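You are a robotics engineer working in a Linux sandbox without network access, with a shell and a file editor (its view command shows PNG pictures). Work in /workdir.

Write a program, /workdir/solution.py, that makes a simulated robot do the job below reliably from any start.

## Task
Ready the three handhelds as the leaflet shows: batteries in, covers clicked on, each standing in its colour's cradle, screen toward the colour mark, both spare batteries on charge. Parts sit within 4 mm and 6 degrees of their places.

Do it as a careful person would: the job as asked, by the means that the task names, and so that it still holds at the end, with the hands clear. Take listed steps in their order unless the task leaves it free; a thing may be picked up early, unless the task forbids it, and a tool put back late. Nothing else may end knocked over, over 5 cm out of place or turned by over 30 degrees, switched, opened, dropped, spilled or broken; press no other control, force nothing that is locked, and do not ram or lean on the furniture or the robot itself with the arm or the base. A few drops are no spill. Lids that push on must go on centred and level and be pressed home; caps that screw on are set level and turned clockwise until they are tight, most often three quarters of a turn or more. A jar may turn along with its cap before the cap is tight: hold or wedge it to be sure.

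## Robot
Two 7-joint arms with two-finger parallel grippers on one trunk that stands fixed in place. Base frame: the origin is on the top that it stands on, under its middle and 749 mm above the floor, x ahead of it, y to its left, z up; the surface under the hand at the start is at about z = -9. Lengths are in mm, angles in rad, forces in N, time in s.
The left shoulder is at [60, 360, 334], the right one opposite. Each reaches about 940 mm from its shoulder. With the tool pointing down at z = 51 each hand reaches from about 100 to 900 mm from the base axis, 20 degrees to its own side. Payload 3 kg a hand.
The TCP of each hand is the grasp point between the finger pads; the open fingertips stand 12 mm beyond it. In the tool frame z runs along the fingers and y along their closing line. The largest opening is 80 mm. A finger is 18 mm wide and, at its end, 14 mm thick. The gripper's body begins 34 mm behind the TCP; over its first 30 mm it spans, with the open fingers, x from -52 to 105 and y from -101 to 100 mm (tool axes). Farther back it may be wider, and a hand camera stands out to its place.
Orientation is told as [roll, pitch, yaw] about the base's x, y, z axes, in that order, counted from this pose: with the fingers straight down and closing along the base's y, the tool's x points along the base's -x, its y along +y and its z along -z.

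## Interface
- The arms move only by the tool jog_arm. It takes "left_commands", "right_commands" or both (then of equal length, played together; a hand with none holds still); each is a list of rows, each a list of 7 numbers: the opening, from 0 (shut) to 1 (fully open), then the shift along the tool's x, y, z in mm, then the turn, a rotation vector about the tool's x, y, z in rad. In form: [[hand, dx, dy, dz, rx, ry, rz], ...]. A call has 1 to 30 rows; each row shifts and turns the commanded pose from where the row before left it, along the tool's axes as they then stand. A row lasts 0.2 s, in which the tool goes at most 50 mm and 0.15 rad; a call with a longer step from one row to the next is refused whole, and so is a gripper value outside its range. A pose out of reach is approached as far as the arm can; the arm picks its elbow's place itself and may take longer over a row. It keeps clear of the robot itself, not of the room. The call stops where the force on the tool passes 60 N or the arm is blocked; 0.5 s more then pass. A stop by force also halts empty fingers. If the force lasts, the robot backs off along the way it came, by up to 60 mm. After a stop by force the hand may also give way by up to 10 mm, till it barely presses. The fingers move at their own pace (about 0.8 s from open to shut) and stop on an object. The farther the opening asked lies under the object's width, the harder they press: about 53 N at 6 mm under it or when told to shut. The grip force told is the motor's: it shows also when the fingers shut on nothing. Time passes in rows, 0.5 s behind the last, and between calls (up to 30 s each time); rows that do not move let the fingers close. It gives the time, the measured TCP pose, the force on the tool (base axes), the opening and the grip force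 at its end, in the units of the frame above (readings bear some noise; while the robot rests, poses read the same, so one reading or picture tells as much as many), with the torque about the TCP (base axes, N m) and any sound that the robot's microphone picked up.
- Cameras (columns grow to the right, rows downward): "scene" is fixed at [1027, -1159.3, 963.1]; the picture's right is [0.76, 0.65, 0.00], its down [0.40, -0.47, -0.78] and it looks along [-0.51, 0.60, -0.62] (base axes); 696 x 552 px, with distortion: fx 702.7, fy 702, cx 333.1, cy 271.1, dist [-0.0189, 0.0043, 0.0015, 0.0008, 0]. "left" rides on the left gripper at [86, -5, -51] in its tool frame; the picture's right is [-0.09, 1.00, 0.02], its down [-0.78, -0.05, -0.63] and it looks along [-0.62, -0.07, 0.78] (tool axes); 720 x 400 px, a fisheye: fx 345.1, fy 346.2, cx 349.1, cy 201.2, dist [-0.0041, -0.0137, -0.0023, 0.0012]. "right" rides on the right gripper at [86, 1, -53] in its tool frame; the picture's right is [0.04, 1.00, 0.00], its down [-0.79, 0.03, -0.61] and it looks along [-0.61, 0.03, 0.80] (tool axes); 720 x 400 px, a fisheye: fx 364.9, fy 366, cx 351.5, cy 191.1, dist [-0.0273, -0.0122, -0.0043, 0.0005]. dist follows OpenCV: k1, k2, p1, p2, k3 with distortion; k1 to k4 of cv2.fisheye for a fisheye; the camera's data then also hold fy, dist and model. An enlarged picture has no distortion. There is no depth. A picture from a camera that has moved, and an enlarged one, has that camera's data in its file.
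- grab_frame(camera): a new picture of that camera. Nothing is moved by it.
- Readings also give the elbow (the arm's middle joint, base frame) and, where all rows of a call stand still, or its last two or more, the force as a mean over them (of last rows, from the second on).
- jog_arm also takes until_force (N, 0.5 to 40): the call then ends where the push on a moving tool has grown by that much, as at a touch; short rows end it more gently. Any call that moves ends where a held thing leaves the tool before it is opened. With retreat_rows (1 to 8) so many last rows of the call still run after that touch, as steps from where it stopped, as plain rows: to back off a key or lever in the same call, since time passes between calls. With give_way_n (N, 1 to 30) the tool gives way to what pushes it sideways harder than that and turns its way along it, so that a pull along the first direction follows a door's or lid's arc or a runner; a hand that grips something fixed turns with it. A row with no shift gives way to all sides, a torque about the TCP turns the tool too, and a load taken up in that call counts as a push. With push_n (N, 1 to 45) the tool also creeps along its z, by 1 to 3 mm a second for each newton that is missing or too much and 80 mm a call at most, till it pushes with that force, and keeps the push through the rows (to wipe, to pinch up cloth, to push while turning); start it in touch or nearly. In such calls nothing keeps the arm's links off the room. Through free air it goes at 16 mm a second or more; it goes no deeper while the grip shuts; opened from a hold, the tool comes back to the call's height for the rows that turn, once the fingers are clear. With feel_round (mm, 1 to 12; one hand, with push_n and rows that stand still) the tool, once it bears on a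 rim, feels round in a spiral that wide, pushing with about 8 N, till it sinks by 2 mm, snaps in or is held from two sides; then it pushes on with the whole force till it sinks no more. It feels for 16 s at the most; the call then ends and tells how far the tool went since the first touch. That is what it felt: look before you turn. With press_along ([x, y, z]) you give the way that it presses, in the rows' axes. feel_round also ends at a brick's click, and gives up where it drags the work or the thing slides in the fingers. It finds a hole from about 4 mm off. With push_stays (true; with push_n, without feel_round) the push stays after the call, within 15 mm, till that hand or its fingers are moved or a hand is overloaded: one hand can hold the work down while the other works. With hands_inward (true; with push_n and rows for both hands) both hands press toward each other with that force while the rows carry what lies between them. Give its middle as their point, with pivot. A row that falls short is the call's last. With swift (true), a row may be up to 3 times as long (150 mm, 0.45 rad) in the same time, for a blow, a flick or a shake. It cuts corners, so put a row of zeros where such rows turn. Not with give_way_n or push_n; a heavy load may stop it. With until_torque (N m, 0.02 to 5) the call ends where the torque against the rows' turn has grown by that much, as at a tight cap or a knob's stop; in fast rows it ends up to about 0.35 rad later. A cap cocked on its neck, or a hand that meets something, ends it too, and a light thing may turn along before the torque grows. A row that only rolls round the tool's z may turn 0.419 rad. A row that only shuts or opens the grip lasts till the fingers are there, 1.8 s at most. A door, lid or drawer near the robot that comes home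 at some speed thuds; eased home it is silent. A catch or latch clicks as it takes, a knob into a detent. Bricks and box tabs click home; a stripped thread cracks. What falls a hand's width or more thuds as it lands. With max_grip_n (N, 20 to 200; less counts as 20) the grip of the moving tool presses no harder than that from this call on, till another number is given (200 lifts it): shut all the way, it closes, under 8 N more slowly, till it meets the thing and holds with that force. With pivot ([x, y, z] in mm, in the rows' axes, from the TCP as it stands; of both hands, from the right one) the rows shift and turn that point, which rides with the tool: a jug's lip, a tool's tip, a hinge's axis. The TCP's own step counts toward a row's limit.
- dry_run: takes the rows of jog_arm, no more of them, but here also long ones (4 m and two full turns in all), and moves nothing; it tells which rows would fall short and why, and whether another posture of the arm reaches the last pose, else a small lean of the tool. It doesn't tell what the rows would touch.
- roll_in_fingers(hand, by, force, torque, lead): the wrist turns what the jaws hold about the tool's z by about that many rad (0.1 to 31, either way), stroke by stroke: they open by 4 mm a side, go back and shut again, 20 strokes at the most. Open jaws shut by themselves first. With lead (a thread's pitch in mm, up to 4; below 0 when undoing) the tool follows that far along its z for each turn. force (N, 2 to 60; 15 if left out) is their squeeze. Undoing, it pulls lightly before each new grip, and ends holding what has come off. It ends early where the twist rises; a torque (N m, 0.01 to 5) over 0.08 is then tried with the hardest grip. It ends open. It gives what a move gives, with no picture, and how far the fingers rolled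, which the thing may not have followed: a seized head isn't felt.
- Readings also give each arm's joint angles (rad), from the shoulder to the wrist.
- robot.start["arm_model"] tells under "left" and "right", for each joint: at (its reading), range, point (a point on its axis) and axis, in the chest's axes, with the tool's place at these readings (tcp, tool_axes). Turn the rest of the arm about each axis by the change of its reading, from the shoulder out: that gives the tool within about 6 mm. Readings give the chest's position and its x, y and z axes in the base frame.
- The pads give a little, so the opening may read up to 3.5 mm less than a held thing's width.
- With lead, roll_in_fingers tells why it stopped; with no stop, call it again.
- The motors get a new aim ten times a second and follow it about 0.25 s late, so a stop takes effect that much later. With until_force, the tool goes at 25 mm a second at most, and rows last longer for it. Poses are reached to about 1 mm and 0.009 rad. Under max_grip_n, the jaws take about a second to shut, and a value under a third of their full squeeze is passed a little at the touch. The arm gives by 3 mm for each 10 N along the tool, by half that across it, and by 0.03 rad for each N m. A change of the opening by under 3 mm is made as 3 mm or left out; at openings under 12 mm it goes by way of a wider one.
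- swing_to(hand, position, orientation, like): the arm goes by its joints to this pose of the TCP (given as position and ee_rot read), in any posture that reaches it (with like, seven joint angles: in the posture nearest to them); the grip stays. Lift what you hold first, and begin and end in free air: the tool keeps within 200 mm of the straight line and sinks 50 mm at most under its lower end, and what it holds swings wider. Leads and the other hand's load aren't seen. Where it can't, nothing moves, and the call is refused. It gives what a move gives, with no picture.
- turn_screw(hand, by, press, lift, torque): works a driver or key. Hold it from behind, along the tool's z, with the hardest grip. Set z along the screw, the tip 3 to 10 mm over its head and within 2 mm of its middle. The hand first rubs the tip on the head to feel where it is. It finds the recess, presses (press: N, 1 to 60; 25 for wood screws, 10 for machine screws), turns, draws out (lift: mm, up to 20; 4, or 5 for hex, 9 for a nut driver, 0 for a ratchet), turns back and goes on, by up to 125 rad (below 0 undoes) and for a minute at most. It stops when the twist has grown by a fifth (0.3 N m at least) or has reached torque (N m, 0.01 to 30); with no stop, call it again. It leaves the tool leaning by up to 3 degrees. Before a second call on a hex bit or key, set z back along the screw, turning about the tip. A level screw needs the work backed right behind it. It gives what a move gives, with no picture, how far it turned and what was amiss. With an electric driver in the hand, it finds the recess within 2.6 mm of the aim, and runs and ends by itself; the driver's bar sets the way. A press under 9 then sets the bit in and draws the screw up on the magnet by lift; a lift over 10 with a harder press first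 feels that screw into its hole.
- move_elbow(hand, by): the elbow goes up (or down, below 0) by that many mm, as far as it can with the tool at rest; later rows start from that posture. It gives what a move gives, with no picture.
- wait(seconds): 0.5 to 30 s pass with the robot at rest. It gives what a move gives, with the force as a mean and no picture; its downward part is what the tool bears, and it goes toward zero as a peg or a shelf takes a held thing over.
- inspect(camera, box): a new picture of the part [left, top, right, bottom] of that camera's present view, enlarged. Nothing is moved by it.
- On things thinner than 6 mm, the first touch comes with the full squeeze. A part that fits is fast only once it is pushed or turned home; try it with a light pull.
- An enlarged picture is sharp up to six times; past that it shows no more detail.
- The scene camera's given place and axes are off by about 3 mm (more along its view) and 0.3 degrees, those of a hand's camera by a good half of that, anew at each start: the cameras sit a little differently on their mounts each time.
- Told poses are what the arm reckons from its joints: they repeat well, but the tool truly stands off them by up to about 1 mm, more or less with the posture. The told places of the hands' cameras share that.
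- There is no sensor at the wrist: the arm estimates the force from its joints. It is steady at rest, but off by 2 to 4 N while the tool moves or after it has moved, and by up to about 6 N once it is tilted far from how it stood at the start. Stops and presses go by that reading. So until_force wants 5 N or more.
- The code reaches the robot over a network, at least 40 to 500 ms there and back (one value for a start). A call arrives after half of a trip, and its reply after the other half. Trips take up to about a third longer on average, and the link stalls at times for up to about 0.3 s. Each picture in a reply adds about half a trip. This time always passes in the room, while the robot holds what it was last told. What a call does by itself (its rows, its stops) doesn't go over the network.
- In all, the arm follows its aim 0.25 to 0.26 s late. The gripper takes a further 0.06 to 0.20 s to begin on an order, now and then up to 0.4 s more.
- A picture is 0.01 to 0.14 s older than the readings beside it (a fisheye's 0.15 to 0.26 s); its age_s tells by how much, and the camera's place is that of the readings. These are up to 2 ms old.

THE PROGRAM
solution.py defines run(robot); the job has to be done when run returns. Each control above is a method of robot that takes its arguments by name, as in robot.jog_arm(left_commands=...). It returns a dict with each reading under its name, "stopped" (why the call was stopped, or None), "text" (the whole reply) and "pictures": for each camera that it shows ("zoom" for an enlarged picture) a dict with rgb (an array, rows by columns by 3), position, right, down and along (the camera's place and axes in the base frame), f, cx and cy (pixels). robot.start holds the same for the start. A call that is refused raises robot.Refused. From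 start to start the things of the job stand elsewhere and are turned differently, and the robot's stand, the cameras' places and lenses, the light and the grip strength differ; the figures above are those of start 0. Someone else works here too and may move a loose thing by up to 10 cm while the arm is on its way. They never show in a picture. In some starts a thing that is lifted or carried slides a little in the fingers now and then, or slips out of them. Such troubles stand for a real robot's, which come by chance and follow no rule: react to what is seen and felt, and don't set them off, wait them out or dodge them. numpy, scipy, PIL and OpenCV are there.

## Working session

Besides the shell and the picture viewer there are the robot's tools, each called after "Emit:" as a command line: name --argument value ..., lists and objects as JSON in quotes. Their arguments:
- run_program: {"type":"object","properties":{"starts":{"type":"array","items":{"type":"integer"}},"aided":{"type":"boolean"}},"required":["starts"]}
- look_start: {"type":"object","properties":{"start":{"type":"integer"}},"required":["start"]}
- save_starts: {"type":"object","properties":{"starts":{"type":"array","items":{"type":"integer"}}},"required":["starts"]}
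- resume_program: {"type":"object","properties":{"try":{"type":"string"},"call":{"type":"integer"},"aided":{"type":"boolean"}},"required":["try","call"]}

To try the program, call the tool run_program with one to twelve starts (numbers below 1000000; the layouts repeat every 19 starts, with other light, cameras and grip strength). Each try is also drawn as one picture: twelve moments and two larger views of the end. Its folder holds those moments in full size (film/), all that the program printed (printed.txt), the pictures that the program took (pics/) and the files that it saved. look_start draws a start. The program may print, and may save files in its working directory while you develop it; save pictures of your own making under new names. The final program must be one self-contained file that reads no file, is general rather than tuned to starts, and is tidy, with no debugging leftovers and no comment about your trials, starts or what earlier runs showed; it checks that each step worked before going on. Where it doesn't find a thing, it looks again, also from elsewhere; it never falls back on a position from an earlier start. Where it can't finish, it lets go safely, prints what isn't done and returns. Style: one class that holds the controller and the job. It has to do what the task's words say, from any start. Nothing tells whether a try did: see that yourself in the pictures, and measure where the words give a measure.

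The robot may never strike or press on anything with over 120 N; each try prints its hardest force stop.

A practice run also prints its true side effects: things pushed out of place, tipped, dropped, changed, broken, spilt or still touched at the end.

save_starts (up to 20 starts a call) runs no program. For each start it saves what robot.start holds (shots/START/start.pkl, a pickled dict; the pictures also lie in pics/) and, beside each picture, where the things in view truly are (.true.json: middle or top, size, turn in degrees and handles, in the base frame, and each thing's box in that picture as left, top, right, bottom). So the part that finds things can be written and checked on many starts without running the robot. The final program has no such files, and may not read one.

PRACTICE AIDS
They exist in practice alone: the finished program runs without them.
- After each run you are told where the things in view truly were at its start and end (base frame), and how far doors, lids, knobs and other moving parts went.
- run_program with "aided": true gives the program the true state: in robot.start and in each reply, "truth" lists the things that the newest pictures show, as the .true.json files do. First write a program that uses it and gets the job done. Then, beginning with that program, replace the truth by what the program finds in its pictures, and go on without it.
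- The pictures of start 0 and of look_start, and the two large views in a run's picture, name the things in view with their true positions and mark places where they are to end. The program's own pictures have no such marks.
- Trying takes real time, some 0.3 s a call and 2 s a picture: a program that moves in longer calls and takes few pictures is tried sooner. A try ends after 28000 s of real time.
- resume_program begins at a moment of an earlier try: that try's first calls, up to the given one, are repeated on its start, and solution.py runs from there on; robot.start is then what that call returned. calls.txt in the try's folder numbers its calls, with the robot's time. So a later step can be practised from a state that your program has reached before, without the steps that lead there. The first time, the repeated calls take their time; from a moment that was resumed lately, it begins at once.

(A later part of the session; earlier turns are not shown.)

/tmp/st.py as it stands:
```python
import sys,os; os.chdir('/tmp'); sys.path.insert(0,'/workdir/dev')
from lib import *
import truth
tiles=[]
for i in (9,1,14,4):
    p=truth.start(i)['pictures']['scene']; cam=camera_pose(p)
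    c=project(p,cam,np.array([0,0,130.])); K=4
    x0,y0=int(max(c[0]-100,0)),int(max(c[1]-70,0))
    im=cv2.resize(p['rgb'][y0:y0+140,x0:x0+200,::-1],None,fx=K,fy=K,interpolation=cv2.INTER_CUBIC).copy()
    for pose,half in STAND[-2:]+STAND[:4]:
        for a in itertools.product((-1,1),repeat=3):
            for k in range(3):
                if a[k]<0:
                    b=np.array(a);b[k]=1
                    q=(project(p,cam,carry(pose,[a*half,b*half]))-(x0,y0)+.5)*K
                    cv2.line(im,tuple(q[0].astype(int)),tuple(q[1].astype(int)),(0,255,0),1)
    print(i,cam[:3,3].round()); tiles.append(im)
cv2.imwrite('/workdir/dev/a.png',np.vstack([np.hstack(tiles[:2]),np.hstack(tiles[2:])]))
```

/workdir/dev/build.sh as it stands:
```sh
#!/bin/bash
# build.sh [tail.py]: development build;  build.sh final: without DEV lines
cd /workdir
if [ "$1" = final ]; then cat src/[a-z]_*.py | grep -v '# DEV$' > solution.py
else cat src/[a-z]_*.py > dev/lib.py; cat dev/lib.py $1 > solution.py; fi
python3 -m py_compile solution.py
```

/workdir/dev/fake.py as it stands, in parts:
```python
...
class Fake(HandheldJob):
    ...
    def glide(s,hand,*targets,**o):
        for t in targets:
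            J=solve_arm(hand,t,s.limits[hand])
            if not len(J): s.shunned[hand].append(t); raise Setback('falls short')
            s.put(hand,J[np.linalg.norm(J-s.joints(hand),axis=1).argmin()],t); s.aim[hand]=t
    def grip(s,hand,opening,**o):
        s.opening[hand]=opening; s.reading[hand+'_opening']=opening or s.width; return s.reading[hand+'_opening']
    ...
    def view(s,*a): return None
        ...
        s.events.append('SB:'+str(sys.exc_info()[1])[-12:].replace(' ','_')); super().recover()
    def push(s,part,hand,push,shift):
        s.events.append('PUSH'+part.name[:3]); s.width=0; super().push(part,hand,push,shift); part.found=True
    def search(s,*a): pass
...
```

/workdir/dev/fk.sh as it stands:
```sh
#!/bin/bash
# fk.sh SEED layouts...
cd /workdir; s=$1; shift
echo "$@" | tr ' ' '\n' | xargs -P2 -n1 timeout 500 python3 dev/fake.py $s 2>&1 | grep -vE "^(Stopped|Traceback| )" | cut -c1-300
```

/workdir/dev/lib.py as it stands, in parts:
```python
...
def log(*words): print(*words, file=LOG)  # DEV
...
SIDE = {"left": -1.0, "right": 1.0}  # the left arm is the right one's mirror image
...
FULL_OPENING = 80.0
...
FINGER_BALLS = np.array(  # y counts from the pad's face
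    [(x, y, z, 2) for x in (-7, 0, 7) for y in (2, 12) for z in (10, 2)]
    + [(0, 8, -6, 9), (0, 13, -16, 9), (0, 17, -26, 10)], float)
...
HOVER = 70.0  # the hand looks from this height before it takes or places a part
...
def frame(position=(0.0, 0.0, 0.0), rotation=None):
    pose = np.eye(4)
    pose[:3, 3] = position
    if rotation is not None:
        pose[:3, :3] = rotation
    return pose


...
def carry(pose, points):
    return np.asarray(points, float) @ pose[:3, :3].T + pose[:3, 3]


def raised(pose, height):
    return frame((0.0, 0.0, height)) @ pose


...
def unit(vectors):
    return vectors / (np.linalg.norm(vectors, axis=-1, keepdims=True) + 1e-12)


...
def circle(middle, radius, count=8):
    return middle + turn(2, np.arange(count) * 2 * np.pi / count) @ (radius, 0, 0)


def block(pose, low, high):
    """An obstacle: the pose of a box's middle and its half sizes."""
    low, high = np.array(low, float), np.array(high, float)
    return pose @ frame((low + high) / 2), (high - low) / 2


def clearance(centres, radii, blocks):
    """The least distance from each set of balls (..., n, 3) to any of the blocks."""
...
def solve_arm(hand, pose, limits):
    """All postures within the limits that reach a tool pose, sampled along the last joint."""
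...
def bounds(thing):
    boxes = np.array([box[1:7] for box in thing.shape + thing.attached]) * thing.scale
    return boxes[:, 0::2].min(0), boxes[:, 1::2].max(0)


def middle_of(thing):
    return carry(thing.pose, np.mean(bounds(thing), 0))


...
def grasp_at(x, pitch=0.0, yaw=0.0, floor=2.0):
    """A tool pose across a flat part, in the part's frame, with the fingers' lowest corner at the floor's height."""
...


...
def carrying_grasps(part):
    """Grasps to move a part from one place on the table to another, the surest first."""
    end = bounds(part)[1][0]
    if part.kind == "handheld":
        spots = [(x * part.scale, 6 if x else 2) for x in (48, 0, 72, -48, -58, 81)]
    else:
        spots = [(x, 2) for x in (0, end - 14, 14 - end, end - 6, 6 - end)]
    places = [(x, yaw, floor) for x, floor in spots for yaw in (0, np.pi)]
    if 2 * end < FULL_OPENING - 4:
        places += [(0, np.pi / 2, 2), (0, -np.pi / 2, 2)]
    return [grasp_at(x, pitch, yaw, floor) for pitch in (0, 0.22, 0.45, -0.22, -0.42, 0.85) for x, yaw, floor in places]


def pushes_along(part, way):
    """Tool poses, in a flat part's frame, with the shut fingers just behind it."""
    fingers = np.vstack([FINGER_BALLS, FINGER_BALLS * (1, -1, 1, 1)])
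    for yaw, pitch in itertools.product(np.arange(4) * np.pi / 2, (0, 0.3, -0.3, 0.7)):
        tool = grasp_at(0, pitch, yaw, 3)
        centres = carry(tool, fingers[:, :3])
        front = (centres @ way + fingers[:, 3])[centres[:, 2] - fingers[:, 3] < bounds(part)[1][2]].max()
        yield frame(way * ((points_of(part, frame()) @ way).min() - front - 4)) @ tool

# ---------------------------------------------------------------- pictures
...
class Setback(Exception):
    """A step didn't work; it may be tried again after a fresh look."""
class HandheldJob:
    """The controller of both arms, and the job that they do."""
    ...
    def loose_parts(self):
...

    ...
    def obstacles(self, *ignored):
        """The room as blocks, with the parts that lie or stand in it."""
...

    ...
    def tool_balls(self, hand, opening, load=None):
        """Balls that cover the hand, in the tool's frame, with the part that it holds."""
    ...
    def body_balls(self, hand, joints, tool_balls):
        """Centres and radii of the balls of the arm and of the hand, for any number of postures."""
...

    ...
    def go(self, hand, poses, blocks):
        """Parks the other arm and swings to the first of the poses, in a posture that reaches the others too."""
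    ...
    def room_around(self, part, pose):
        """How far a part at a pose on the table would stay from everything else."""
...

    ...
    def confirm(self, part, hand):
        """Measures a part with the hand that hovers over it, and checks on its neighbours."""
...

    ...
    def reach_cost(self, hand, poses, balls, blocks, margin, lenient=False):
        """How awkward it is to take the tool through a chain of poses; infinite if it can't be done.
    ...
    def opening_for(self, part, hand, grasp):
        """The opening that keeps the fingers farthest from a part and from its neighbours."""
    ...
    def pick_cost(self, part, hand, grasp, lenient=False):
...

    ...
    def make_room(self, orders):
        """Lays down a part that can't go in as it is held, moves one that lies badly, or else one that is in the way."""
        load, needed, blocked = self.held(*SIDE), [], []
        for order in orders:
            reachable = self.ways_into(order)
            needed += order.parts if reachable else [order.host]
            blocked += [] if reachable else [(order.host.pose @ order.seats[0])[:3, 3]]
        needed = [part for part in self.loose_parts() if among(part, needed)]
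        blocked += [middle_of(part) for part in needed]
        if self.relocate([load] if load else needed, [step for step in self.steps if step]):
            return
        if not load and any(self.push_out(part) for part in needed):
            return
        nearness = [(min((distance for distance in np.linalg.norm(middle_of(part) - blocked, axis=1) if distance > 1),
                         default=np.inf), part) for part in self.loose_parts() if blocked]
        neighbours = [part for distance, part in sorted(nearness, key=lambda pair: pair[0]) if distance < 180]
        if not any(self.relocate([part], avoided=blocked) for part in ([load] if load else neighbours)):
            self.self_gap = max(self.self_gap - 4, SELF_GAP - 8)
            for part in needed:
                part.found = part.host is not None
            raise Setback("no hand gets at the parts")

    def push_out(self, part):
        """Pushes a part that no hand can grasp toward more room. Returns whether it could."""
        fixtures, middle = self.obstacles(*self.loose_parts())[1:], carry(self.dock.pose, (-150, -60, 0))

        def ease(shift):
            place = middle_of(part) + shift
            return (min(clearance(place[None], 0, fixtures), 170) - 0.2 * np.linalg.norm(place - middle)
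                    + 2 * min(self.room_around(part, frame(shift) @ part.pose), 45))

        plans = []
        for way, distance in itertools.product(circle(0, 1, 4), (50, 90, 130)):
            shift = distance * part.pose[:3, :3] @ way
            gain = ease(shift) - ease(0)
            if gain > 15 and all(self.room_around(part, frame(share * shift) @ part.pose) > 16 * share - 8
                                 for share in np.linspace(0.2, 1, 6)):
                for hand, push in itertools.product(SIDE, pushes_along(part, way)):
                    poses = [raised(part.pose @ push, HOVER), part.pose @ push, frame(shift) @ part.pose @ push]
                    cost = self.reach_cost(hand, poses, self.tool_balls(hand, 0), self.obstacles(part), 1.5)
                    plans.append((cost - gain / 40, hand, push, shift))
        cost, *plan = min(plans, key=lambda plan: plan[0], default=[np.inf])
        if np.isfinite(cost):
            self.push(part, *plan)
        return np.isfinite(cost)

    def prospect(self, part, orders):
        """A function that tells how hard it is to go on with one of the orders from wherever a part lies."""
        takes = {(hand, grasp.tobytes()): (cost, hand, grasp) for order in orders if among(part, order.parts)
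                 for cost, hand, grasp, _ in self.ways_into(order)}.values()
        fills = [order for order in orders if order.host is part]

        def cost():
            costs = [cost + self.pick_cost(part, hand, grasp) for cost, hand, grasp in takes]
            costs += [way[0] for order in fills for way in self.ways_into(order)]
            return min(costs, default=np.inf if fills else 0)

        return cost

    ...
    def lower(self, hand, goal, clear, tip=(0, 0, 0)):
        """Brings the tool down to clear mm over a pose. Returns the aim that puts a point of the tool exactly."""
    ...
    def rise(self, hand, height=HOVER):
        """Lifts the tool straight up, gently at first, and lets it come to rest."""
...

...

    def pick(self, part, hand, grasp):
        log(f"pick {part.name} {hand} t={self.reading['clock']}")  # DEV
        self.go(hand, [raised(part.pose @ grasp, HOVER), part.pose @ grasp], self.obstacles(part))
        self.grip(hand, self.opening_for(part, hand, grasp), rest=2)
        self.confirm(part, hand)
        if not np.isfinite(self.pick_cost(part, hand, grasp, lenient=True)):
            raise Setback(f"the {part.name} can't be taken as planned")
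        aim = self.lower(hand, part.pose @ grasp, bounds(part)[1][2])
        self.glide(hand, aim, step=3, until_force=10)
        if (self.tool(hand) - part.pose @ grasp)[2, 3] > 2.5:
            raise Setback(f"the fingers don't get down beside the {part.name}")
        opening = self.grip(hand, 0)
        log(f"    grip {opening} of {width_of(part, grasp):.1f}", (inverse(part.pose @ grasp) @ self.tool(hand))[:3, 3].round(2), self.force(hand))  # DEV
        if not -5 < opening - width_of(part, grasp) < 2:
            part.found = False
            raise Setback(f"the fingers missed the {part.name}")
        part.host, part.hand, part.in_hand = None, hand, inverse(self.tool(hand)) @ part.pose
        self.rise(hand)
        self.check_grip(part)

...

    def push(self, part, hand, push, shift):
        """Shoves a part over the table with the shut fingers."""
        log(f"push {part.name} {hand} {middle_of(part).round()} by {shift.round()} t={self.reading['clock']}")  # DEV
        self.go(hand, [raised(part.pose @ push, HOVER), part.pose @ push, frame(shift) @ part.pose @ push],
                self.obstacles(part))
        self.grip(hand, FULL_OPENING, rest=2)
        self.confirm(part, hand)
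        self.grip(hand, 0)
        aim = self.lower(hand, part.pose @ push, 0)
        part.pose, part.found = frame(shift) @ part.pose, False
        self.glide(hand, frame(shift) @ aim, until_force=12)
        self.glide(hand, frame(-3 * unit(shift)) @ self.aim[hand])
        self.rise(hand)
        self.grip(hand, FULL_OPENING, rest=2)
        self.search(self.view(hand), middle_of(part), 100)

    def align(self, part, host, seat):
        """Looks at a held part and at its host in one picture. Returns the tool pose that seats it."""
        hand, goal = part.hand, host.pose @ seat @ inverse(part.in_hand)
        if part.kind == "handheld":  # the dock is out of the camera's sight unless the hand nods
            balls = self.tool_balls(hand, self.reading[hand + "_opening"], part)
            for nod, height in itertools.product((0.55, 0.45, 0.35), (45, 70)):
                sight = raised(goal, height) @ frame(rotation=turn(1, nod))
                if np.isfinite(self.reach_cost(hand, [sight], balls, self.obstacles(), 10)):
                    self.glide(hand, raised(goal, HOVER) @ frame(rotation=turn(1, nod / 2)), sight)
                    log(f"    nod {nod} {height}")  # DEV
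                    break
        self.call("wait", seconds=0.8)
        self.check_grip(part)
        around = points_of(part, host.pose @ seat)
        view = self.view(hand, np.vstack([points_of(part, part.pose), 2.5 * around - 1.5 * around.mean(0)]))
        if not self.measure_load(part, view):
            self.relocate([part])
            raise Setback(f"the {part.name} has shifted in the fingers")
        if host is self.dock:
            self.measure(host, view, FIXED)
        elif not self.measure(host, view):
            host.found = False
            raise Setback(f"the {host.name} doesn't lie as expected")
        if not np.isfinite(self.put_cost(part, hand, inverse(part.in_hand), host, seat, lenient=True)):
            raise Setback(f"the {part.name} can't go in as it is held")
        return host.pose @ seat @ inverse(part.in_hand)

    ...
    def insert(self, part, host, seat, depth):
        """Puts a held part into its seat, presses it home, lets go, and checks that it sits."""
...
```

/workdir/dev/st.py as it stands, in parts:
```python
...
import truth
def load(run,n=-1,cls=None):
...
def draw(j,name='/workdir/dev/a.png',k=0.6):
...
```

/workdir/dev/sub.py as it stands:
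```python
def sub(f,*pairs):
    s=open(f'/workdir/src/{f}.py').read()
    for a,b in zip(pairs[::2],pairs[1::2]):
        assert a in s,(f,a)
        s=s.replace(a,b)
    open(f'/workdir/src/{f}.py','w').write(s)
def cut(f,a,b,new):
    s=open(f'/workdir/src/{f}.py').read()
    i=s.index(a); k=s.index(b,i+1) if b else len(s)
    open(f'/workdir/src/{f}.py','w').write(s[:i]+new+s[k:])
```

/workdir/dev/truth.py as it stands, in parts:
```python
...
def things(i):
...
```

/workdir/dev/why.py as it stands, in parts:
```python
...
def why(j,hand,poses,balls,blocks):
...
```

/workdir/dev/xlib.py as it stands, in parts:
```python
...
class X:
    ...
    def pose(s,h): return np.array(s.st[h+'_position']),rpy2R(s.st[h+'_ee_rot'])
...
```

```bash
cd /workdir && cat > /tmp/t11b.py <<'EOF'
import sys; sys.path.insert(0,'/workdir/dev')
from why import *
j=HandheldJob.__new__(HandheldJob); vars(j).update(pickle.load(open('/tmp/s11.pkl','rb')))
draw(j)
p=j.loose_parts()[0]; print(p.pose.round(2), j.table, j.self_gap)
for hand in SIDE:
  for k,g in enumerate(carrying_grasps(p)):
    balls=j.tool_balls(hand,j.opening_for(p,hand,g))
    w=why(j,hand,[p.pose@g],balls,j.obstacles(p))
    if int(w.split()[1].split('#')[0])>-15 and 'noIK' not in w: print(hand,k,w)
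for way in circle(0,1,4):
  for hand in SIDE:
    for k,push in enumerate(pushes_along(p,way)):
      w=why(j,hand,[p.pose@push],j.tool_balls(hand,0),j.obstacles(p))
      if int(w.split()[1].split('#')[0])>-3 and 'noIK' not in w: print('push',(p.pose[:3,:3]@way).round(1),hand,k,w)
EOF
python3 /tmp/t11b.py | awk 'NR<=5 || NR%2==0' | head -90
```

```text
Traceback (most recent call last):
  File "/tmp/t11b.py", line 5, in <module>
    p=j.loose_parts()[0]; print(p.pose.round(2), j.table, j.self_gap)
      ~~~~~~~~~~~~~~~^^^
IndexError: list index out of range
```

View /workdir/dev/a.png

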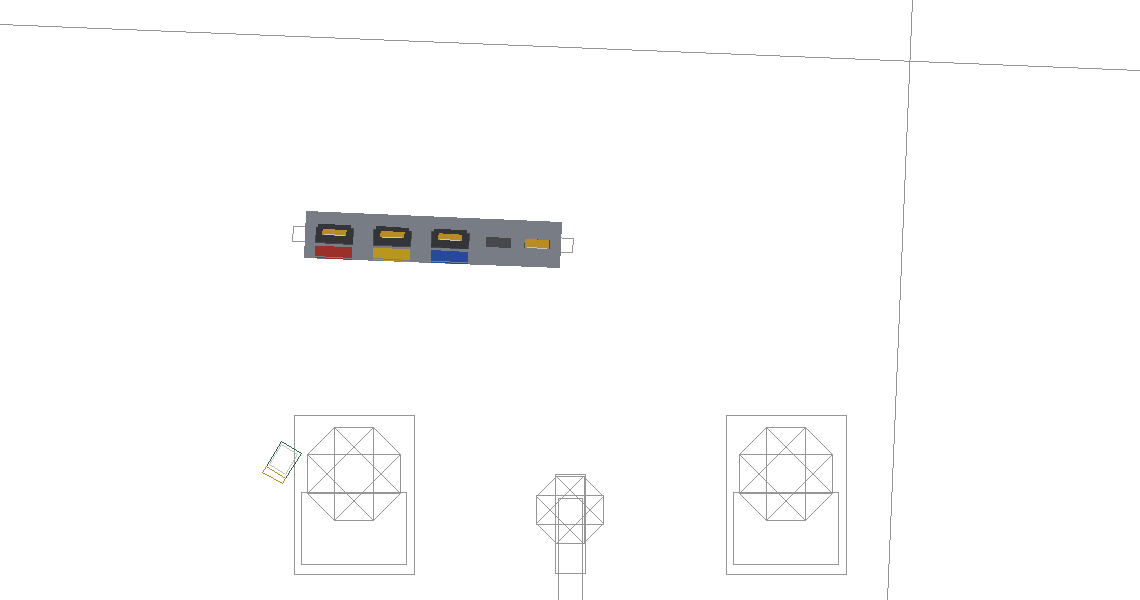

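```bash
cd /workdir && ls runs | tr '\n' ' '; sed -i 's/p=j.loose_parts()\[0\]/p=[p for p in j.parts if not p.done][0]; p.found=True/' /tmp/t11b.py; python3 /tmp/t11b.py | head -70; python3 -c "
import sys; sys.path.insert(0,'dev'); import truth
for k in (11,30):
  for t in truth.things(k):
    if 'battery'==t['name']: print(k,t['centre'],t['yaw'],t['size'])"
```

```text
003_start16 004_start0 006_start0 007_start0 008_start0 009_start0 010_start0 011_start0 011_start5 012_start1 012_start16 013_start5 014_start5 015_start5 016_start3 016_start9 017_start9 018_start14 018_start4 018_start6 019_start9 020_start1 020_start11 020_start14 020_start4 021_start1 021_start10 021_start12 021_start13 021_start14 021_start15 021_start17 021_start18 021_start19 021_start2 021_start7 021_start8 022_start1 023_start1 024_start26 024_start45 024_start7 [[  0.86   0.52   0.    79.  ]
 [ -0.52   0.86   0.   480.  ]
 [  0.     0.     1.    -1.  ]
 [  0.     0.     0.     1.  ]] -1.0 17.0
left 22 tool -14#3 n48 [ 49. 523. 655. -54.  13.]
left 34 tool -4#3 n42 [ 69. 532. 665. -40.  41.]
left 47 tool 2#1 n62 [ 49. 513. 671. -21.  13.]
left 59 tool 2#1 n79 [ 67. 510. 691. -10.  38.]
left 70 tool 2#1 n75 [ 59. 465. 692.  -5.  77.]
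push [ 0.9 -0.5  0. ] left 7 tool 15#3 n32 [ 75. 475. 707.  12.  51.]
push [ 0.9 -0.5  0. ] left 12 tool 6#10 n24 [ 26. 493. 675. -19.  12.]
push [ 0.9 -0.5  0. ] left 14 tool 20#3 n102 [ 57. 515. 701.   8.  17.]
push [-0.9  0.5  0. ] left 5 tool 3#1 n64 [ 57. 518. 632. -72.  16.]
push [-0.9  0.5  0. ] left 7 tool 3#1 n18 [ 75. 423. 656. -32.  50.]
push [-0.9  0.5  0. ] left 14 tool 3#1 n90 [ 57. 518. 659. -23.  16.]
push [-0.5 -0.9  0. ] left 5 tool 8#3 n69 [ 86. 526. 685. -23.  57.]
push [-0.5 -0.9  0. ] left 7 tool 36#1 n74 [ 75. 434. 710.  14.  87.]
push [-0.5 -0.9  0. ] left 12 tool 18#10 n28 [ 52. 507. 677.  -4.  15.]
push [-0.5 -0.9  0. ] left 14 tool 34#1 n95 [ 86. 508. 709.  15.  56.]
11 [79.0, 480.0, 6.0] -121.0 [39.0, 60.0, 13.0]
11 [300.0, 94.0, 6.0] -81.0 [39.0, 60.0, 13.0]
11 [318.0, -124.0, 6.0] -86.0 [39.0, 60.0, 13.0]
11 [338.0, 402.0, 6.0] -161.0 [39.0, 60.0, 13.0]
11 [532.0, -27.0, 6.0] 79.0 [39.0, 60.0, 13.0]
30 [79.0, 480.0, 6.0] -121.0 [39.0, 60.0, 13.0]
30 [300.0, 94.0, 6.0] -81.0 [39.0, 60.0, 13.0]
30 [318.0, -124.0, 6.0] -86.0 [39.0, 60.0, 13.0]
30 [338.0, 402.0, 6.0] -161.0 [39.0, 60.0, 13.0]
30 [532.0, -27.0, 6.0] 79.0 [39.0, 60.0, 13.0]
```

```bash
cd /workdir && tail -40 runs/020_start11/log.txt | cut -c1-170; cat runs/020_start11/printed.txt; ls runs/020_start11 | grep -v -E "^(fit|state)"; ls shots/11 shots/11/*/ | head -20
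```

```text
choose cost 2.86 ('a spare battery', 'left', array([309., 684.,   6.]))
pick battery left t=505.7
  see battery d [0.87 0.88 0.05] r [ 0.  0. -2.] sup 1.00 cov 1.00 [44]
    lower [ 0.   -0.24 -0.3 ] [2. 1. 0.]
    grip 37.8 of 38.3 [-0.32 -0.34  0.08] [ 2.  -0.3  1.5]
insert battery t=519.9
   refused left [[-1.17, -0.12, 1.17, 2.25, -1.51, 0.23, -1.94], [-1.24, -0.44, 1.93, 1.87, -1.63, -0.33, -3.39]]
   refused left [[-1.2, -0.28, 1.55, 2.06, -1.57, -0.05, -2.66], [-1.24, -0.44, 1.93, 1.87, -1.63, -0.33, -3.39]]
  see battery d [-4.79 -0.44 -0.64] r [  3. -13.   1.] sup 1.00 cov 0.86 [45]
  see dock d [ 4.53 -0.83 -0.38] r [  0.   0. -12.] sup 1.00 cov 0.12 [46]
    lower [-0.14 -0.37 -0.41] [3. 1. 1.]
    in [-0.13 -0.38 -0.44] [-0.9  1.3  4. ]
    press [-0.2 -0.4  1.4] [-1.5  2.6 14.4] False
  home [ 0.31 -0.65 -0.28] tilt 11 sup 0.97 cov 0.52 [47]
choose cost inf None
slide battery left [ 81. 481.   6.] by [  0. 130.   0.] t=545.8
  see battery d [-0.88 -1.23 -0.04] r [0. 0. 2.] sup 0.98 cov 1.00 [48]
    lower [-0.21  0.3  -0.36] [ 2. -4. -2.]
    pressing [-0.5 -0.3 14.7] [-0.6  0.4  0.2]
    slid [-1.5  0.7  1.3] [ -0.  130.   -3.5]
  spot battery [ 79. 513.   6.] sup 0.92 cov 1.00
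choose cost inf None
relocate battery left [ 79. 513.] -> [139. 695.] cost 5.47
pick battery left t=576.7
  see battery d [-0.04  0.2  -0.27] r [ 0.  0. -1.] sup 1.00 cov 1.00 [49]
    lower [ 0.18 -0.59 -0.19] [-4.  4. -0.]
    grip 59.1 of 59.6 [-0.17  0.05  0.34] [-1.3  0.6  3.2]
  see battery d [-0.19 -0.34  0.53] r [5. 3. 1.] sup 1.00 cov 0.84 [50]
choose cost 2.68 ('a spare battery', 'left', array([139., 695.,   6.]))
pick battery left t=603.3
  see battery d [0.72 0.22 0.18] r [0. 0. 1.] sup 1.00 cov 1.00 [51]
    lower [ 0.23 -0.04 -0.33] [-4.  3.  2.]
    grip 37.4 of 38.3 [-0.5  -0.07  0.24] [-0.8 -0.2  2.2]
insert battery t=616.5
  see battery d [-0.34 -0.23  0.02] r [ 2. -5.  6.] sup 1.00 cov 0.80 [52]
  see dock d [-0.01 -0.04 -0.08] r [0. 0. 1.] sup 0.97 cov 0.12 [53]
    lower [-0.3  -0.42  0.02] [3. 2. 3.]
    in [-0.75 -0.09  0.18] [-1.8  0.7 -1.2]
    press [-0.8  0.1 -0.1] [-4.8  1.  10.1] False
  home [-1.11  0.17 -0.03] tilt 11 sup 0.98 cov 0.52 [54]
calls.txt
film
film.png
log.txt
pics
printed.txt
solution.py
shots/11:
pics
start.pkl

shots/11/pics/:
000_left.json
000_left.png
000_left.true.json
000_right.json
000_right.png
000_right.true.json
000_scene.json
000_scene.png
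000_scene.true.json
```

```bash
cd /workdir && cat > /tmp/e.py <<'EOF'
exec(open('dev/sub.py').read())
cut('e_things','def pushes_along',None,'''def pushes_along(part, way):
    """Tool poses, in a flat part's frame, with the shut fingers just behind it on the line through its middle."""
    fingers = np.vstack([FINGER_BALLS, FINGER_BALLS * (1, -1, 1, 1)])
    places = np.mean(bounds(part), 0) * (1, 1, 0) - np.outer(np.arange(130), way)
    for yaw, pitch in itertools.product(np.arange(4) * np.pi / 2, (0, 0.3, -0.3, 0.7)):
        tool = grasp_at(0, pitch, yaw, 3)
        room = clearance(places[:, None] + carry(tool, fingers[:, :3]), fingers[:, 3], [block(frame(), *bounds(part))])
        yield frame(places[(room > 4).argmax()]) @ tool
''')
sub('h_plan','circle(0, 1, 4), (50, 90, 130)','circle(0, 1, 12), (50, 90, 130)',
 'plans.append((cost - gain / 40, hand, push, shift))','plans.append((cost - gain / 40 + 4 * np.abs(way[:2]).min(), hand, push, shift))')
EOF
python3 /tmp/e.py && dev/build.sh && time dev/fk.sh 0 11 1 0 2 3 5
```

```text
11 63s left 1 maxpick 1.6 ryel rcov rbat SB:at_the_parts SB:at_the_parts SB:at_the_parts SB:at_the_parts SB:at_the_parts SB:at_the_parts SB:at_the_parts SB:at_the_parts []
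0 32s left 0 maxpick 3.1 rblu rcov rred []
1 97s left 0 maxpick 3.0 rbat rcov PUSHcov ryel rred rblu []
3 49s left 0 maxpick 4.1 rred rblu rbat rbat []
5 48s left 0 maxpick 1.5 rred rblu rbat rbat []
2 104s left 0 maxpick 3.3 rred rblu ryel []
real	3m19.565s
user	6m24.402s
sys	0m3.801s
```

```bash
cd /workdir && cat > /tmp/t11c.py <<'EOF'
import sys; sys.path.insert(0,'/workdir/dev')
from why import *
j=HandheldJob.__new__(HandheldJob); vars(j).update(pickle.load(open('/tmp/s11.pkl','rb')))
p=part=[p for p in j.parts if not p.done][0]; p.found=True; self=j
fixtures, middle = self.obstacles(*self.loose_parts())[1:], carry(self.dock.pose, (-150, -60, 0))
def ease(shift):
    place = middle_of(part) + shift
    return (min(clearance(place[None], 0, fixtures), 170) - 0.2 * np.linalg.norm(place - middle)
            + 2 * min(self.room_around(part, frame(shift) @ part.pose), 45))
for way in circle(0,1,12):
  W=p.pose[:3,:3]@way
  print(W.round(2),[round(ease(W*d)-ease(0)) for d in (50,90,130)],[round(self.room_around(part, frame(W*d) @ part.pose)) for d in (0,10,30,50,70,90,130)])
  for k,push in enumerate(pushes_along(p,way)):
      if np.isfinite(j.reach_cost('left',[p.pose@push],j.tool_balls('left',0),j.obstacles(p),1.5)):
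        print('   ',k,why(j,'left',[raised(p.pose@push,70),p.pose@push,frame(50*W)@p.pose@push,frame(90*W)@p.pose@push],j.tool_balls('left',0),j.obstacles(p))) if W[1]>-0.3 else None
EOF
python3 /tmp/t11c.py
```

```text
[ 0.86 -0.52  0.  ] [-6, 2, 38] [10, 10, 10, 10, 10, 10, 10]
[ 1.   -0.02  0.  ] [6, 15, 80] [10, 10, 10, 10, 10, 11, 25]
[0.87 0.48 0.  ] [37, 99, 141] [10, 10, 10, 16, 24, 37, 71]
[0.52 0.86 0.  ] [84, 140, 169] [10, 10, 17, 33, 49, 66, 100]
[0.02 1.   0.  ] [101, 145, 179] [10, 10, 21, 39, 59, 79, 118]
[-0.48  0.87  0.  ] [80, 131, 158] [10, 10, 17, 33, 50, 68, 102]
[-0.86  0.52  0.  ] [30, 80, 111] [10, 10, 11, 17, 26, 36, 56]
[-1.    0.02  0.  ] [-10, -29, -33] [10, 10, 10, 8, 1, 2, 2]
    14 tool 46#9 n21 [129. 496. 668.   6.  39.] | tool 8#1 n101 [ 77. 498. 683.   4.  19.] | tool 8#1 n99 [ 61. 506. 679. -16.  -4.] | tool 6#3 n80 [ 39. 516. 678. -16.  19.]
[-0.87 -0.48  0.  ] [-67, -121, -182] [10, 5, -4, -14, -17, -31, -50]
[-0.52 -0.86  0.  ] [-93, -125, -162] [10, 2, -13, -27, -31, -33, -50]
[-0.02 -1.    0.  ] [-96, -115, -116] [10, 2, -13, -27, -31, -31, -32]
[ 0.48 -0.87  0.  ] [-47, -83, -66] [10, 6, -3, -11, -19, -28, -27]
```

```bash
cd /workdir && cat > /tmp/t11d.py <<'EOF'
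import sys; sys.path.insert(0,'/workdir/dev')
from why import *
j=HandheldJob.__new__(HandheldJob); vars(j).update(pickle.load(open('/tmp/s11.pkl','rb')))
p=part=[p for p in j.parts if not p.done][0]; p.found=True; self=j
for yaw in np.arange(24)*np.pi/12:
  for pitch in (0,0.45,-0.42,0.85):
    g=grasp_at(0,pitch,yaw,3)
    w=why(j,'left',[p.pose@g,raised(p.pose@g,70)],j.tool_balls('left',80),j.obstacles())
    if int(w.split()[1].split('#')[0])>0 and 'noIK' not in w: print(round(np.degrees(yaw)),pitch,w)
EOF
python3 /tmp/t11d.py
```

```text
75 0.85 tool 3#1 n62 [ 60. 365. 685.  -6.  74.] | tool 14#9 n21 [ 97. 353. 663. -17.  42.]
90 0.85 tool 3#1 n75 [ 60. 485. 692.  -5.  65.] | tool 22#9 n35 [114. 398. 676.  -4.  52.]
105 0.85 tool 4#1 n73 [ 60. 515. 689.  -7.  54.] | tool 30#3 n42 [ 59. 400. 673.  -1.  71.]
120 0.85 tool 5#27 n72 [ 60. 485. 687.  -9.  85.] | tool 19#3 n36 [ 60. 439. 671.  -2.  70.]
135 0.85 tool 5#1 n73 [ 60. 493. 686.  -9.  81.] | tool 6#3 n31 [ 45. 465. 670.  -9.  68.]
255 -0.42 tool 3#1 n81 [ 63. 502. 671. -10.  22.] | tool 12#9 n2 [108. 478. 648. -15.  22.]
```

```bash
cd /workdir && cat dev/probe_self.py; grep -hv -E "^(dock|tips|scene|leaflet|  spot|search|    t=)" runs/024_start*/log.txt | cut -c1-200 | head -40; cat >> /tmp/t11d.py <<'EOF'
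for yaw,pitch in ((90,.85),(105,.85),(255,-.42),(270,-.42),(285,-.42),(300,-.42),(300,-.3),(300,0)):
    g=grasp_at(0,pitch,np.radians(yaw),3); balls=j.tool_balls('left',80)
    J=solve_arm('left',p.pose@g,j.limits['left'])
    if not len(J): continue
    arm,ar,t,tr=j.body_balls('left',J[0],balls); tr=np.minimum(tr+12,np.maximum(tr,28))
    D=np.linalg.norm(arm[:4,None]-t,axis=2)-ar[:4,None]-tr; a,b=np.unravel_index(D.argmin(),D.shape); print(yaw,pitch,a,balls[b].round(),D.min().round(),why(j,'left',[p.pose@g],balls,j.obstacles()))
EOF
python3 /tmp/t11d.py | tail -8
```

```text
def run(robot):
    import pickle
    j = HandheldJob(robot)
    j.get_bearings()
    out = []
    def trial(hand, a, b, yaw, pitch, tag):
        R = turn(2, yaw) @ turn(1, pitch) @ DOWN
        try:
            j.go(hand, [frame(a, R)], j.obstacles())
        except Setback as e:
            print(tag, "skip", e); return
        j.glide(hand, frame(b, R), step=12)
        line = [l for l in j.reading["text"].splitlines() if "out of reach" in l]
        out.append((tag, hand, j.joints(hand), j.joints(OTHER[hand]), line, j.reading["stopped"]))
        j.aim[hand] = j.tool(hand)
        j.glide(hand, frame(a, R))
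        out[-1] += ((j.tool(hand)[:3, 3] - a).round(1),)
    for yaw in (0, 0.8, 1.57, 2.4, -0.8):
        trial("right", (340, 300, 60), (120, 340, 60), yaw, 0, f"other front {yaw}")
    for yaw in (0, 0.8, 1.57, 2.4, 3.1):
        trial("right", (200, 100, 60), (150, 330, 60), yaw, 0, f"other side {yaw}")
    for yaw in (0, 1.57, -1.57, 0.8):
        trial("right", (400, -360, 60), (150, -360, 60), yaw, 0, f"own {yaw}")
    for pitch in (0.3, 0.6, 0.87):
        trial("right", (400, -360, 60), (150, -360, 60), 0, pitch, f"own pitch {pitch}")
    for yaw in (0, 0.8, 1.57, 2.4):
        trial("right", (280, 0, 60), (60, 0, 60), yaw, 0, f"mast {yaw}")
    for yaw in (0.8, 1.57):
        trial("right", (250, 150, 60), (20, 150, 60), yaw, 0, f"past mast {yaw}")
    pickle.dump((out, j.mount), open("self.pkl", "wb"))
   posture off [ 0.52 -0.06 -0.41  1.62 -0.    1.77  0.09] [ 0.22 -0.05 -0.12  1.62  0.01  1.77  0.08]
   posture off [-0.38 -0.85  0.58  2.11  1.35  0.49  0.8 ] [ 0.09 -0.7   0.36  2.16  0.87  0.21  1.05]
   refused right [[0.73, -0.34, -0.41, 2.65, 0.74, 0.59, 0.51], [-0.47, -1.19, 0.28, 2.42, 0.13, 0.3, 1.28]]
   refused right [[0.13, -0.76, -0.07, 2.54, 0.43, 0.45, 0.9], [-0.47, -1.19, 0.28, 2.42, 0.13, 0.3, 1.28]]
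SB the right arm finds no clear way
   posture off [ 1.23  0.19 -0.87  2.7  -2.71 -0.35  2.01] [ 1.55  0.3  -1.28  2.76 -2.34 -0.41  1.58]
255 -0.42 tool 3#1 n81 [ 63. 502. 671. -10.  22.] | tool 12#9 n2 [108. 478. 648. -15.  22.]
90 0.85 1 [ 87.   5. -57.  21.] 16.0 tool 3#1 n75 [ 60. 485. 692.  -5.  65.]
105 0.85 1 [ 87.   5. -57.  21.] 14.0 tool 4#1 n73 [ 60. 471. 689.  -7.  86.]
255 -0.42 1 [-48.  12. -52.   4.] 11.0 tool 3#1 n81 [ 63. 502. 671. -10.  22.]
270 -0.42 1 [-48.  12. -52.   4.] 10.0 tool 3#1 n79 [ 68. 509. 691. -11.  26.]
285 -0.42 1 [-48.  12. -52.   4.] 12.0 tool 6#1 n76 [ 65. 516. 699.  -9.  23.]
300 -0.42 1 [-48. -12. -52.   4.] 12.0 tool 4#27 n78 [ 60. 523. 701.  -9.  24.]
300 -0.3 1 [-48. -12. -52.   4.] 5.0 tool 5#27 n101 [ 49. 518. 695. -16.  -6.]
```

```bash
cd /workdir && cat > /tmp/e.py <<'EOF'
exec(open('dev/sub.py').read())
sub('e_things','''    return [grasp_at(x, pitch, yaw, floor) for pitch in (0, 0.22, 0.45, -0.22, -0.42, 0.85) for x, yaw, floor in places]''',
'''    return [grasp_at(x, pitch, yaw, 6 if pitch > 0.9 else floor)
            for pitch in (0, 0.22, 0.45, -0.22, -0.42, 0.85, 1.0) for x, yaw, floor in places]''')
EOF
python3 /tmp/e.py && dev/build.sh && time dev/fk.sh 0 11 7 8 9 10 12 16 18
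```

```text
11 56s left 1 maxpick 1.6 ryel rcov rbat SB:at_the_parts SB:at_the_parts SB:at_the_parts SB:at_the_parts SB:at_the_parts SB:at_the_parts SB:at_the_parts SB:at_the_parts []
7 62s left 0 maxpick 1.3 rred ryel rblu rcov []
9 42s left 0 maxpick 3.2 rcov rcov rblu rred []
8 60s left 0 maxpick 1.7 rblu ryel rred []
10 53s left 0 maxpick 3.3 rblu ryel rbat rbat []
12 46s left 0 maxpick 3.0 rred rcov ryel rblu []
18 54s left 0 maxpick 2.9 rred rcov ryel rblu rbat rbat []
16 83s left 0 maxpick 3.1 rred rblu rbat rbat []
real	4m1.210s
user	7m30.547s
sys	0m5.160s
```

```bash
cd /workdir && cat > /tmp/t11d.py <<'EOF'
import sys; sys.path.insert(0,'/workdir/dev')
from why import *
j=HandheldJob.__new__(HandheldJob); vars(j).update(pickle.load(open('/tmp/s11.pkl','rb')))
p=part=[p for p in j.parts if not p.done][0]; p.found=True; self=j
for yaw in (90,105,120):
  for pitch in (0.93,1.0):
    g=grasp_at(0,pitch,np.radians(yaw),6)
    w=why(j,'left',[p.pose@g,raised(p.pose@g,30),raised(p.pose@g,70)],j.tool_balls('left',76),j.obstacles())
    print(yaw,pitch,w,j.pick_cost(p,'left',g))
    for h in (0,70):
        J=solve_arm('left',raised(p.pose@g,h),j.limits['left']); print(J[::len(J)//4].round(1).tolist())
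EOF
python3 /tmp/t11d.py
```

```text
90 0.93 tool 6#1 n79 [ 54. 493. 698.   2.  36.] | tool 16#9 n82 [ 51. 385. 690.   2.  90.] | tool 24#9 n78 [124. 462. 682.  -4.  43.] inf
[[0.7, 1.6, -1.0, 2.8, 1.3, 1.9, -1.1], [-0.4, 0.5, -0.6, 2.9, 0.3, 0.9, -0.4], [-2.1, 0.5, 0.7, 2.9, -0.7, 1.0, 0.4], [2.7, -0.4, 2.6, 2.9, 0.2, 0.8, -0.3], [0.2, -1.3, -2.1, 2.8, -1.2, 1.7, 0.8]]
[[0.8, 1.7, -1.2, 2.8, 1.1, 2.0, -1.2], [0.4, 0.4, -1.4, 3.0, 0.3, 1.1, -0.5], [-2.5, -0.9, 1.8, 2.9, 0.8, 1.4, -0.8], [0.4, -0.2, -1.7, 3.0, -0.4, 1.2, 0.2], [0.0, -1.5, -1.8, 2.8, -1.1, 2.1, 0.9]]
90 1.0 tool 6#1 n79 [ 46. 529. 704.   7.  38.] | tool 16#9 n83 [ 76. 489. 696.   4.  95.] | tool 24#9 n88 [100. 417. 688.  -4.  81.] inf
[[0.7, 1.6, -1.0, 2.7, 1.2, 1.9, -1.1], [-0.4, 0.5, -0.6, 2.8, 0.3, 0.9, -0.4], [-2.1, 0.5, 0.6, 2.8, -0.6, 1.1, 0.4], [2.6, -0.5, 2.6, 2.8, 0.2, 0.9, -0.3], [0.3, -1.3, -2.1, 2.7, -1.2, 1.8, 0.8]]
[[0.8, 1.6, -1.2, 2.8, 1.0, 2.0, -1.2], [0.2, 0.3, -1.3, 2.9, 0.2, 1.1, -0.3], [-2.4, -1.5, 1.9, 2.8, 1.0, 1.9, -1.2], [0.7, -0.2, -2.0, 2.9, -0.3, 1.2, 0.1]]
105 0.93 tool 5#27 n75 [ 54. 485. 696.   1.  91.] | tool 25#27 n78 [ 36. 413. 689.  -0.  94.] | tool 30#3 n74 [124. 464. 680.   6.  78.] inf
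[[0.6, 1.6, -1.0, 2.7, 1.3, 1.9, -1.0], [-0.6, 0.5, -0.6, 2.9, 0.4, 0.9, -0.3], [-2.2, 0.5, 0.6, 2.9, -0.5, 1.0, 0.4], [2.3, -0.4, 2.8, 2.9, 0.2, 0.9, -0.2], [0.1, -1.3, -2.1, 2.8, -1.2, 1.7, 0.9]]
[[0.6, 1.7, -1.2, 2.8, 1.1, 2.1, -1.1], [0.3, 0.4, -1.4, 2.9, 0.4, 1.2, -0.4], [-2.6, -1.3, 1.9, 2.8, 1.0, 1.8, -1.0], [0.2, -0.3, -1.7, 2.9, -0.4, 1.2, 0.3], [-0.1, -1.5, -1.9, 2.8, -1.1, 2.0, 1.0]]
105 1.0 tool 5#27 n77 [ 46. 479. 703.   8.  97.] | tool 25#27 n78 [ 76. 470. 695.   7.  99.] | tool 30#3 n76 [116. 478. 687.   6.  69.] 2.5533819038137926
[[0.5, 1.6, -1.0, 2.7, 1.2, 1.9, -1.0], [-0.7, 0.5, -0.5, 2.8, 0.3, 1.0, -0.3], [-2.3, 0.6, 0.7, 2.8, -0.6, 1.1, 0.4], [1.2, -0.5, -2.7, 2.8, -0.4, 1.0, 0.2], [-0.1, -1.7, -2.1, 2.7, -1.3, 2.1, 1.0]]
[[0.6, 1.6, -1.2, 2.8, 1.0, 2.0, -1.1], [0.1, 0.4, -1.3, 2.9, 0.4, 1.2, -0.4], [-2.6, -1.6, 1.9, 2.8, 1.0, 2.0, -1.1], [0.4, -0.4, -1.9, 2.9, -0.4, 1.2, 0.3]]
120 0.93 tool 3#27 n73 [ 54. 490. 694.  -1.  92.] | tool 19#3 n72 [ 84. 479. 687.  -1.  88.] | tool 19#3 n61 [117. 464. 679.   6.  96.] inf
[[0.4, 1.6, -1.1, 2.7, 1.3, 2.0, -1.0], [-0.8, 0.4, -0.5, 2.9, 0.4, 0.9, -0.3], [-2.5, 0.5, 0.7, 2.9, -0.5, 0.9, 0.4], [0.9, -0.4, -2.6, 2.9, -0.4, 0.9, 0.3], [-0.2, -1.6, -2.1, 2.7, -1.3, 1.9, 1.0]]
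[[0.4, 1.6, -1.3, 2.8, 1.1, 2.1, -1.0], [0.2, 0.5, -1.4, 2.9, 0.6, 1.3, -0.4], [-2.8, -1.4, 1.8, 2.8, 1.0, 1.9, -0.9], [-0.0, -0.6, -1.8, 2.9, -0.5, 1.2, 0.5], [-0.3, -1.6, -1.9, 2.8, -1.1, 2.0, 1.1]]
120 1.0 tool 2#27 n73 [ 46. 495. 701.   6.  97.] | tool 19#3 n73 [ 76. 478. 694.   6.  99.] | tool 19#3 n67 [116. 473. 686.   6.  72.] 2.757266197831208
[[0.3, 1.6, -1.1, 2.7, 1.3, 2.0, -1.0], [-0.9, 0.5, -0.5, 2.8, 0.4, 1.0, -0.3], [-2.4, 0.6, 0.7, 2.8, -0.5, 1.0, 0.4], [0.9, -0.5, -2.6, 2.8, -0.4, 1.0, 0.3], [-0.2, -1.5, -2.1, 2.7, -1.2, 1.9, 1.0]]
[[0.4, 1.6, -1.2, 2.8, 1.1, 2.1, -1.0], [0.0, 0.5, -1.3, 2.9, 0.5, 1.3, -0.4], [-2.7, 0.2, 1.1, 2.9, -0.2, 1.2, 0.2], [0.2, -0.4, -1.9, 2.9, -0.4, 1.2, 0.4], [-0.2, -1.4, -1.9, 2.8, -1.0, 1.9, 1.0]]
```

```bash
cd /workdir && cat > /tmp/e.py <<'EOF'
exec(open('dev/sub.py').read())
sub('e_things','''    return [grasp_at(x, pitch, yaw, 6 if pitch > 0.9 else floor)
            for pitch in (0, 0.22, 0.45, -0.22, -0.42, 0.85, 1.0) for x, yaw, floor in places]''',
'''    return [grasp_at(x, pitch, yaw, floor) for pitch in (0, 0.22, 0.45, -0.22, -0.42, 0.85) for x, yaw, floor in places]


def pinches():
    """Grasps at a part's middle, square to it or not: good enough to drag it."""
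    return [grasp_at(0, pitch, yaw, 6) for pitch in (0, 0.45, -0.42, 1.0) for yaw in np.arange(24) * np.pi / 12]


def shove_path(part, contact, shift):
    """The tool's poses as it comes down on a part from the free side and shifts it over the table."""
    begin = part.pose @ contact
    return [frame(30 * unit(shift)) @ raised(begin, HOVER), raised(begin, bounds(part)[1][2] + 12), begin, frame(shift) @ begin]''')
cut('h_plan','    def push_out','    def prospect','''    def shove_out(self, part):
        """Drags or pushes a part that no hand can lift toward more room. Returns whether it could."""
        fixtures, middle = self.obstacles(*self.loose_parts())[1:], carry(self.dock.pose, (-150, -60, 0))

        def ease(shift):
            place = middle_of(part) + shift
            return (min(clearance(place[None], 0, fixtures), 170) - 0.2 * np.linalg.norm(place - middle)
                    + 2 * min(self.room_around(part, frame(shift) @ part.pose), 45))

        def easiest(contacts, opening, penalty):
            options = [(self.reach_cost(hand, [part.pose @ contact], self.tool_balls(hand, opening), self.obstacles(), 1.5),
                        penalty, hand, contact, opening) for hand, contact in itertools.product(SIDE, contacts)]
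            return [option[1:] for option in sorted(options, key=lambda option: option[0])[:6] if np.isfinite(option[0])]

        plans, drags = [], easiest(pinches(), FULL_OPENING, 0)
        for way, distance in itertools.product(circle(0, 1, 12), (50, 90, 130)):
            shift = distance * part.pose[:3, :3] @ way
            gain = ease(shift) - ease(0)
            if gain > 15 and all(self.room_around(part, frame(share * shift) @ part.pose) > 16 * share - 8
                                 for share in np.linspace(0.2, 1, 6)):
                pushes = easiest(pushes_along(part, way), 0, 0.5 + 4 * np.abs(way[:2]).min())
                for penalty, hand, contact, opening in drags + pushes:
                    cost = self.reach_cost(hand, shove_path(part, contact, shift), self.tool_balls(hand, opening),
                                           self.obstacles(part), 1.5)
                    plans.append((cost + penalty - gain / 40, hand, contact, opening, shift))
        cost, *plan = min(plans, key=lambda plan: plan[0], default=[np.inf])
        if np.isfinite(cost):
            self.shove(part, *plan)
        return np.isfinite(cost)

''')
sub('h_plan','self.push_out(part)','self.shove_out(part)')
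cut('i_handle','    def push(self','    def align','''    def shove(self, part, hand, contact, opening, shift):
        """Shifts a part over the table: between the fingers if they come down open, else before them."""
        log(f"shove {part.name} {hand} {opening} {middle_of(part).round()} by {shift.round()} t={self.reading['clock']}")  # DEV
        self.go(hand, shove_path(part, contact, shift), self.obstacles(part))
        self.grip(hand, FULL_OPENING, rest=2)
        self.confirm(part, hand)
        self.grip(hand, opening)
        self.reach_down(part, hand, contact)
        self.grip(hand, 0)
        part.pose, part.found = frame(shift) @ part.pose, False
        self.glide(hand, frame(shift) @ self.aim[hand], until_force=12)
        self.grip(hand, opening)
        self.glide(hand, frame(-2 * unit(shift)) @ self.aim[hand])
        self.rise(hand)
        self.grip(hand, FULL_OPENING, rest=2)
        self.search(self.view(hand), middle_of(part), 100)

''')
sub('i_handle','''        aim = self.lower(hand, part.pose @ grasp, bounds(part)[1][2])
        self.glide(hand, aim, step=3, until_force=10)
        if (self.tool(hand) - part.pose @ grasp)[2, 3] > 2.5:
            raise Setback(f"the fingers don't get down beside the {part.name}")
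''','''        self.reach_down(part, hand, grasp)
''','''    def pick(self, part''','''    def reach_down(self, part, hand, grasp):
        aim = self.lower(hand, part.pose @ grasp, bounds(part)[1][2])
        self.glide(hand, aim, step=3, until_force=10)
        if (self.tool(hand) - part.pose @ grasp)[2, 3] > 2.5:
            raise Setback(f"the fingers don't get down beside the {part.name}")

    def pick(self, part''')
s=open('dev/fake.py').read()
s=s.replace('''    def push(s,part,hand,push,shift):
        s.events.append('PUSH'+part.name[:3]); s.width=0; super().push(part,hand,push,shift); part.found=True''','''    def shove(s,part,hand,push,opening,shift):
        s.events.append(('DRAG' if opening else 'PUSH')+part.name[:3]); s.width=0; super().shove(part,hand,push,opening,shift); part.found=True''')
open('dev/fake.py','w').write(s)
EOF
python3 /tmp/e.py && dev/build.sh && time dev/fk.sh 0 11 1
```

```text
11 38s left 0 maxpick 3.4 ryel rcov rbat SB:at_the_parts DRAGbat []
1 88s left 0 maxpick 2.8 rbat rcov DRAGcov ryel rred rblu []
real	1m28.411s
user	2m4.412s
sys	0m1.549s
```

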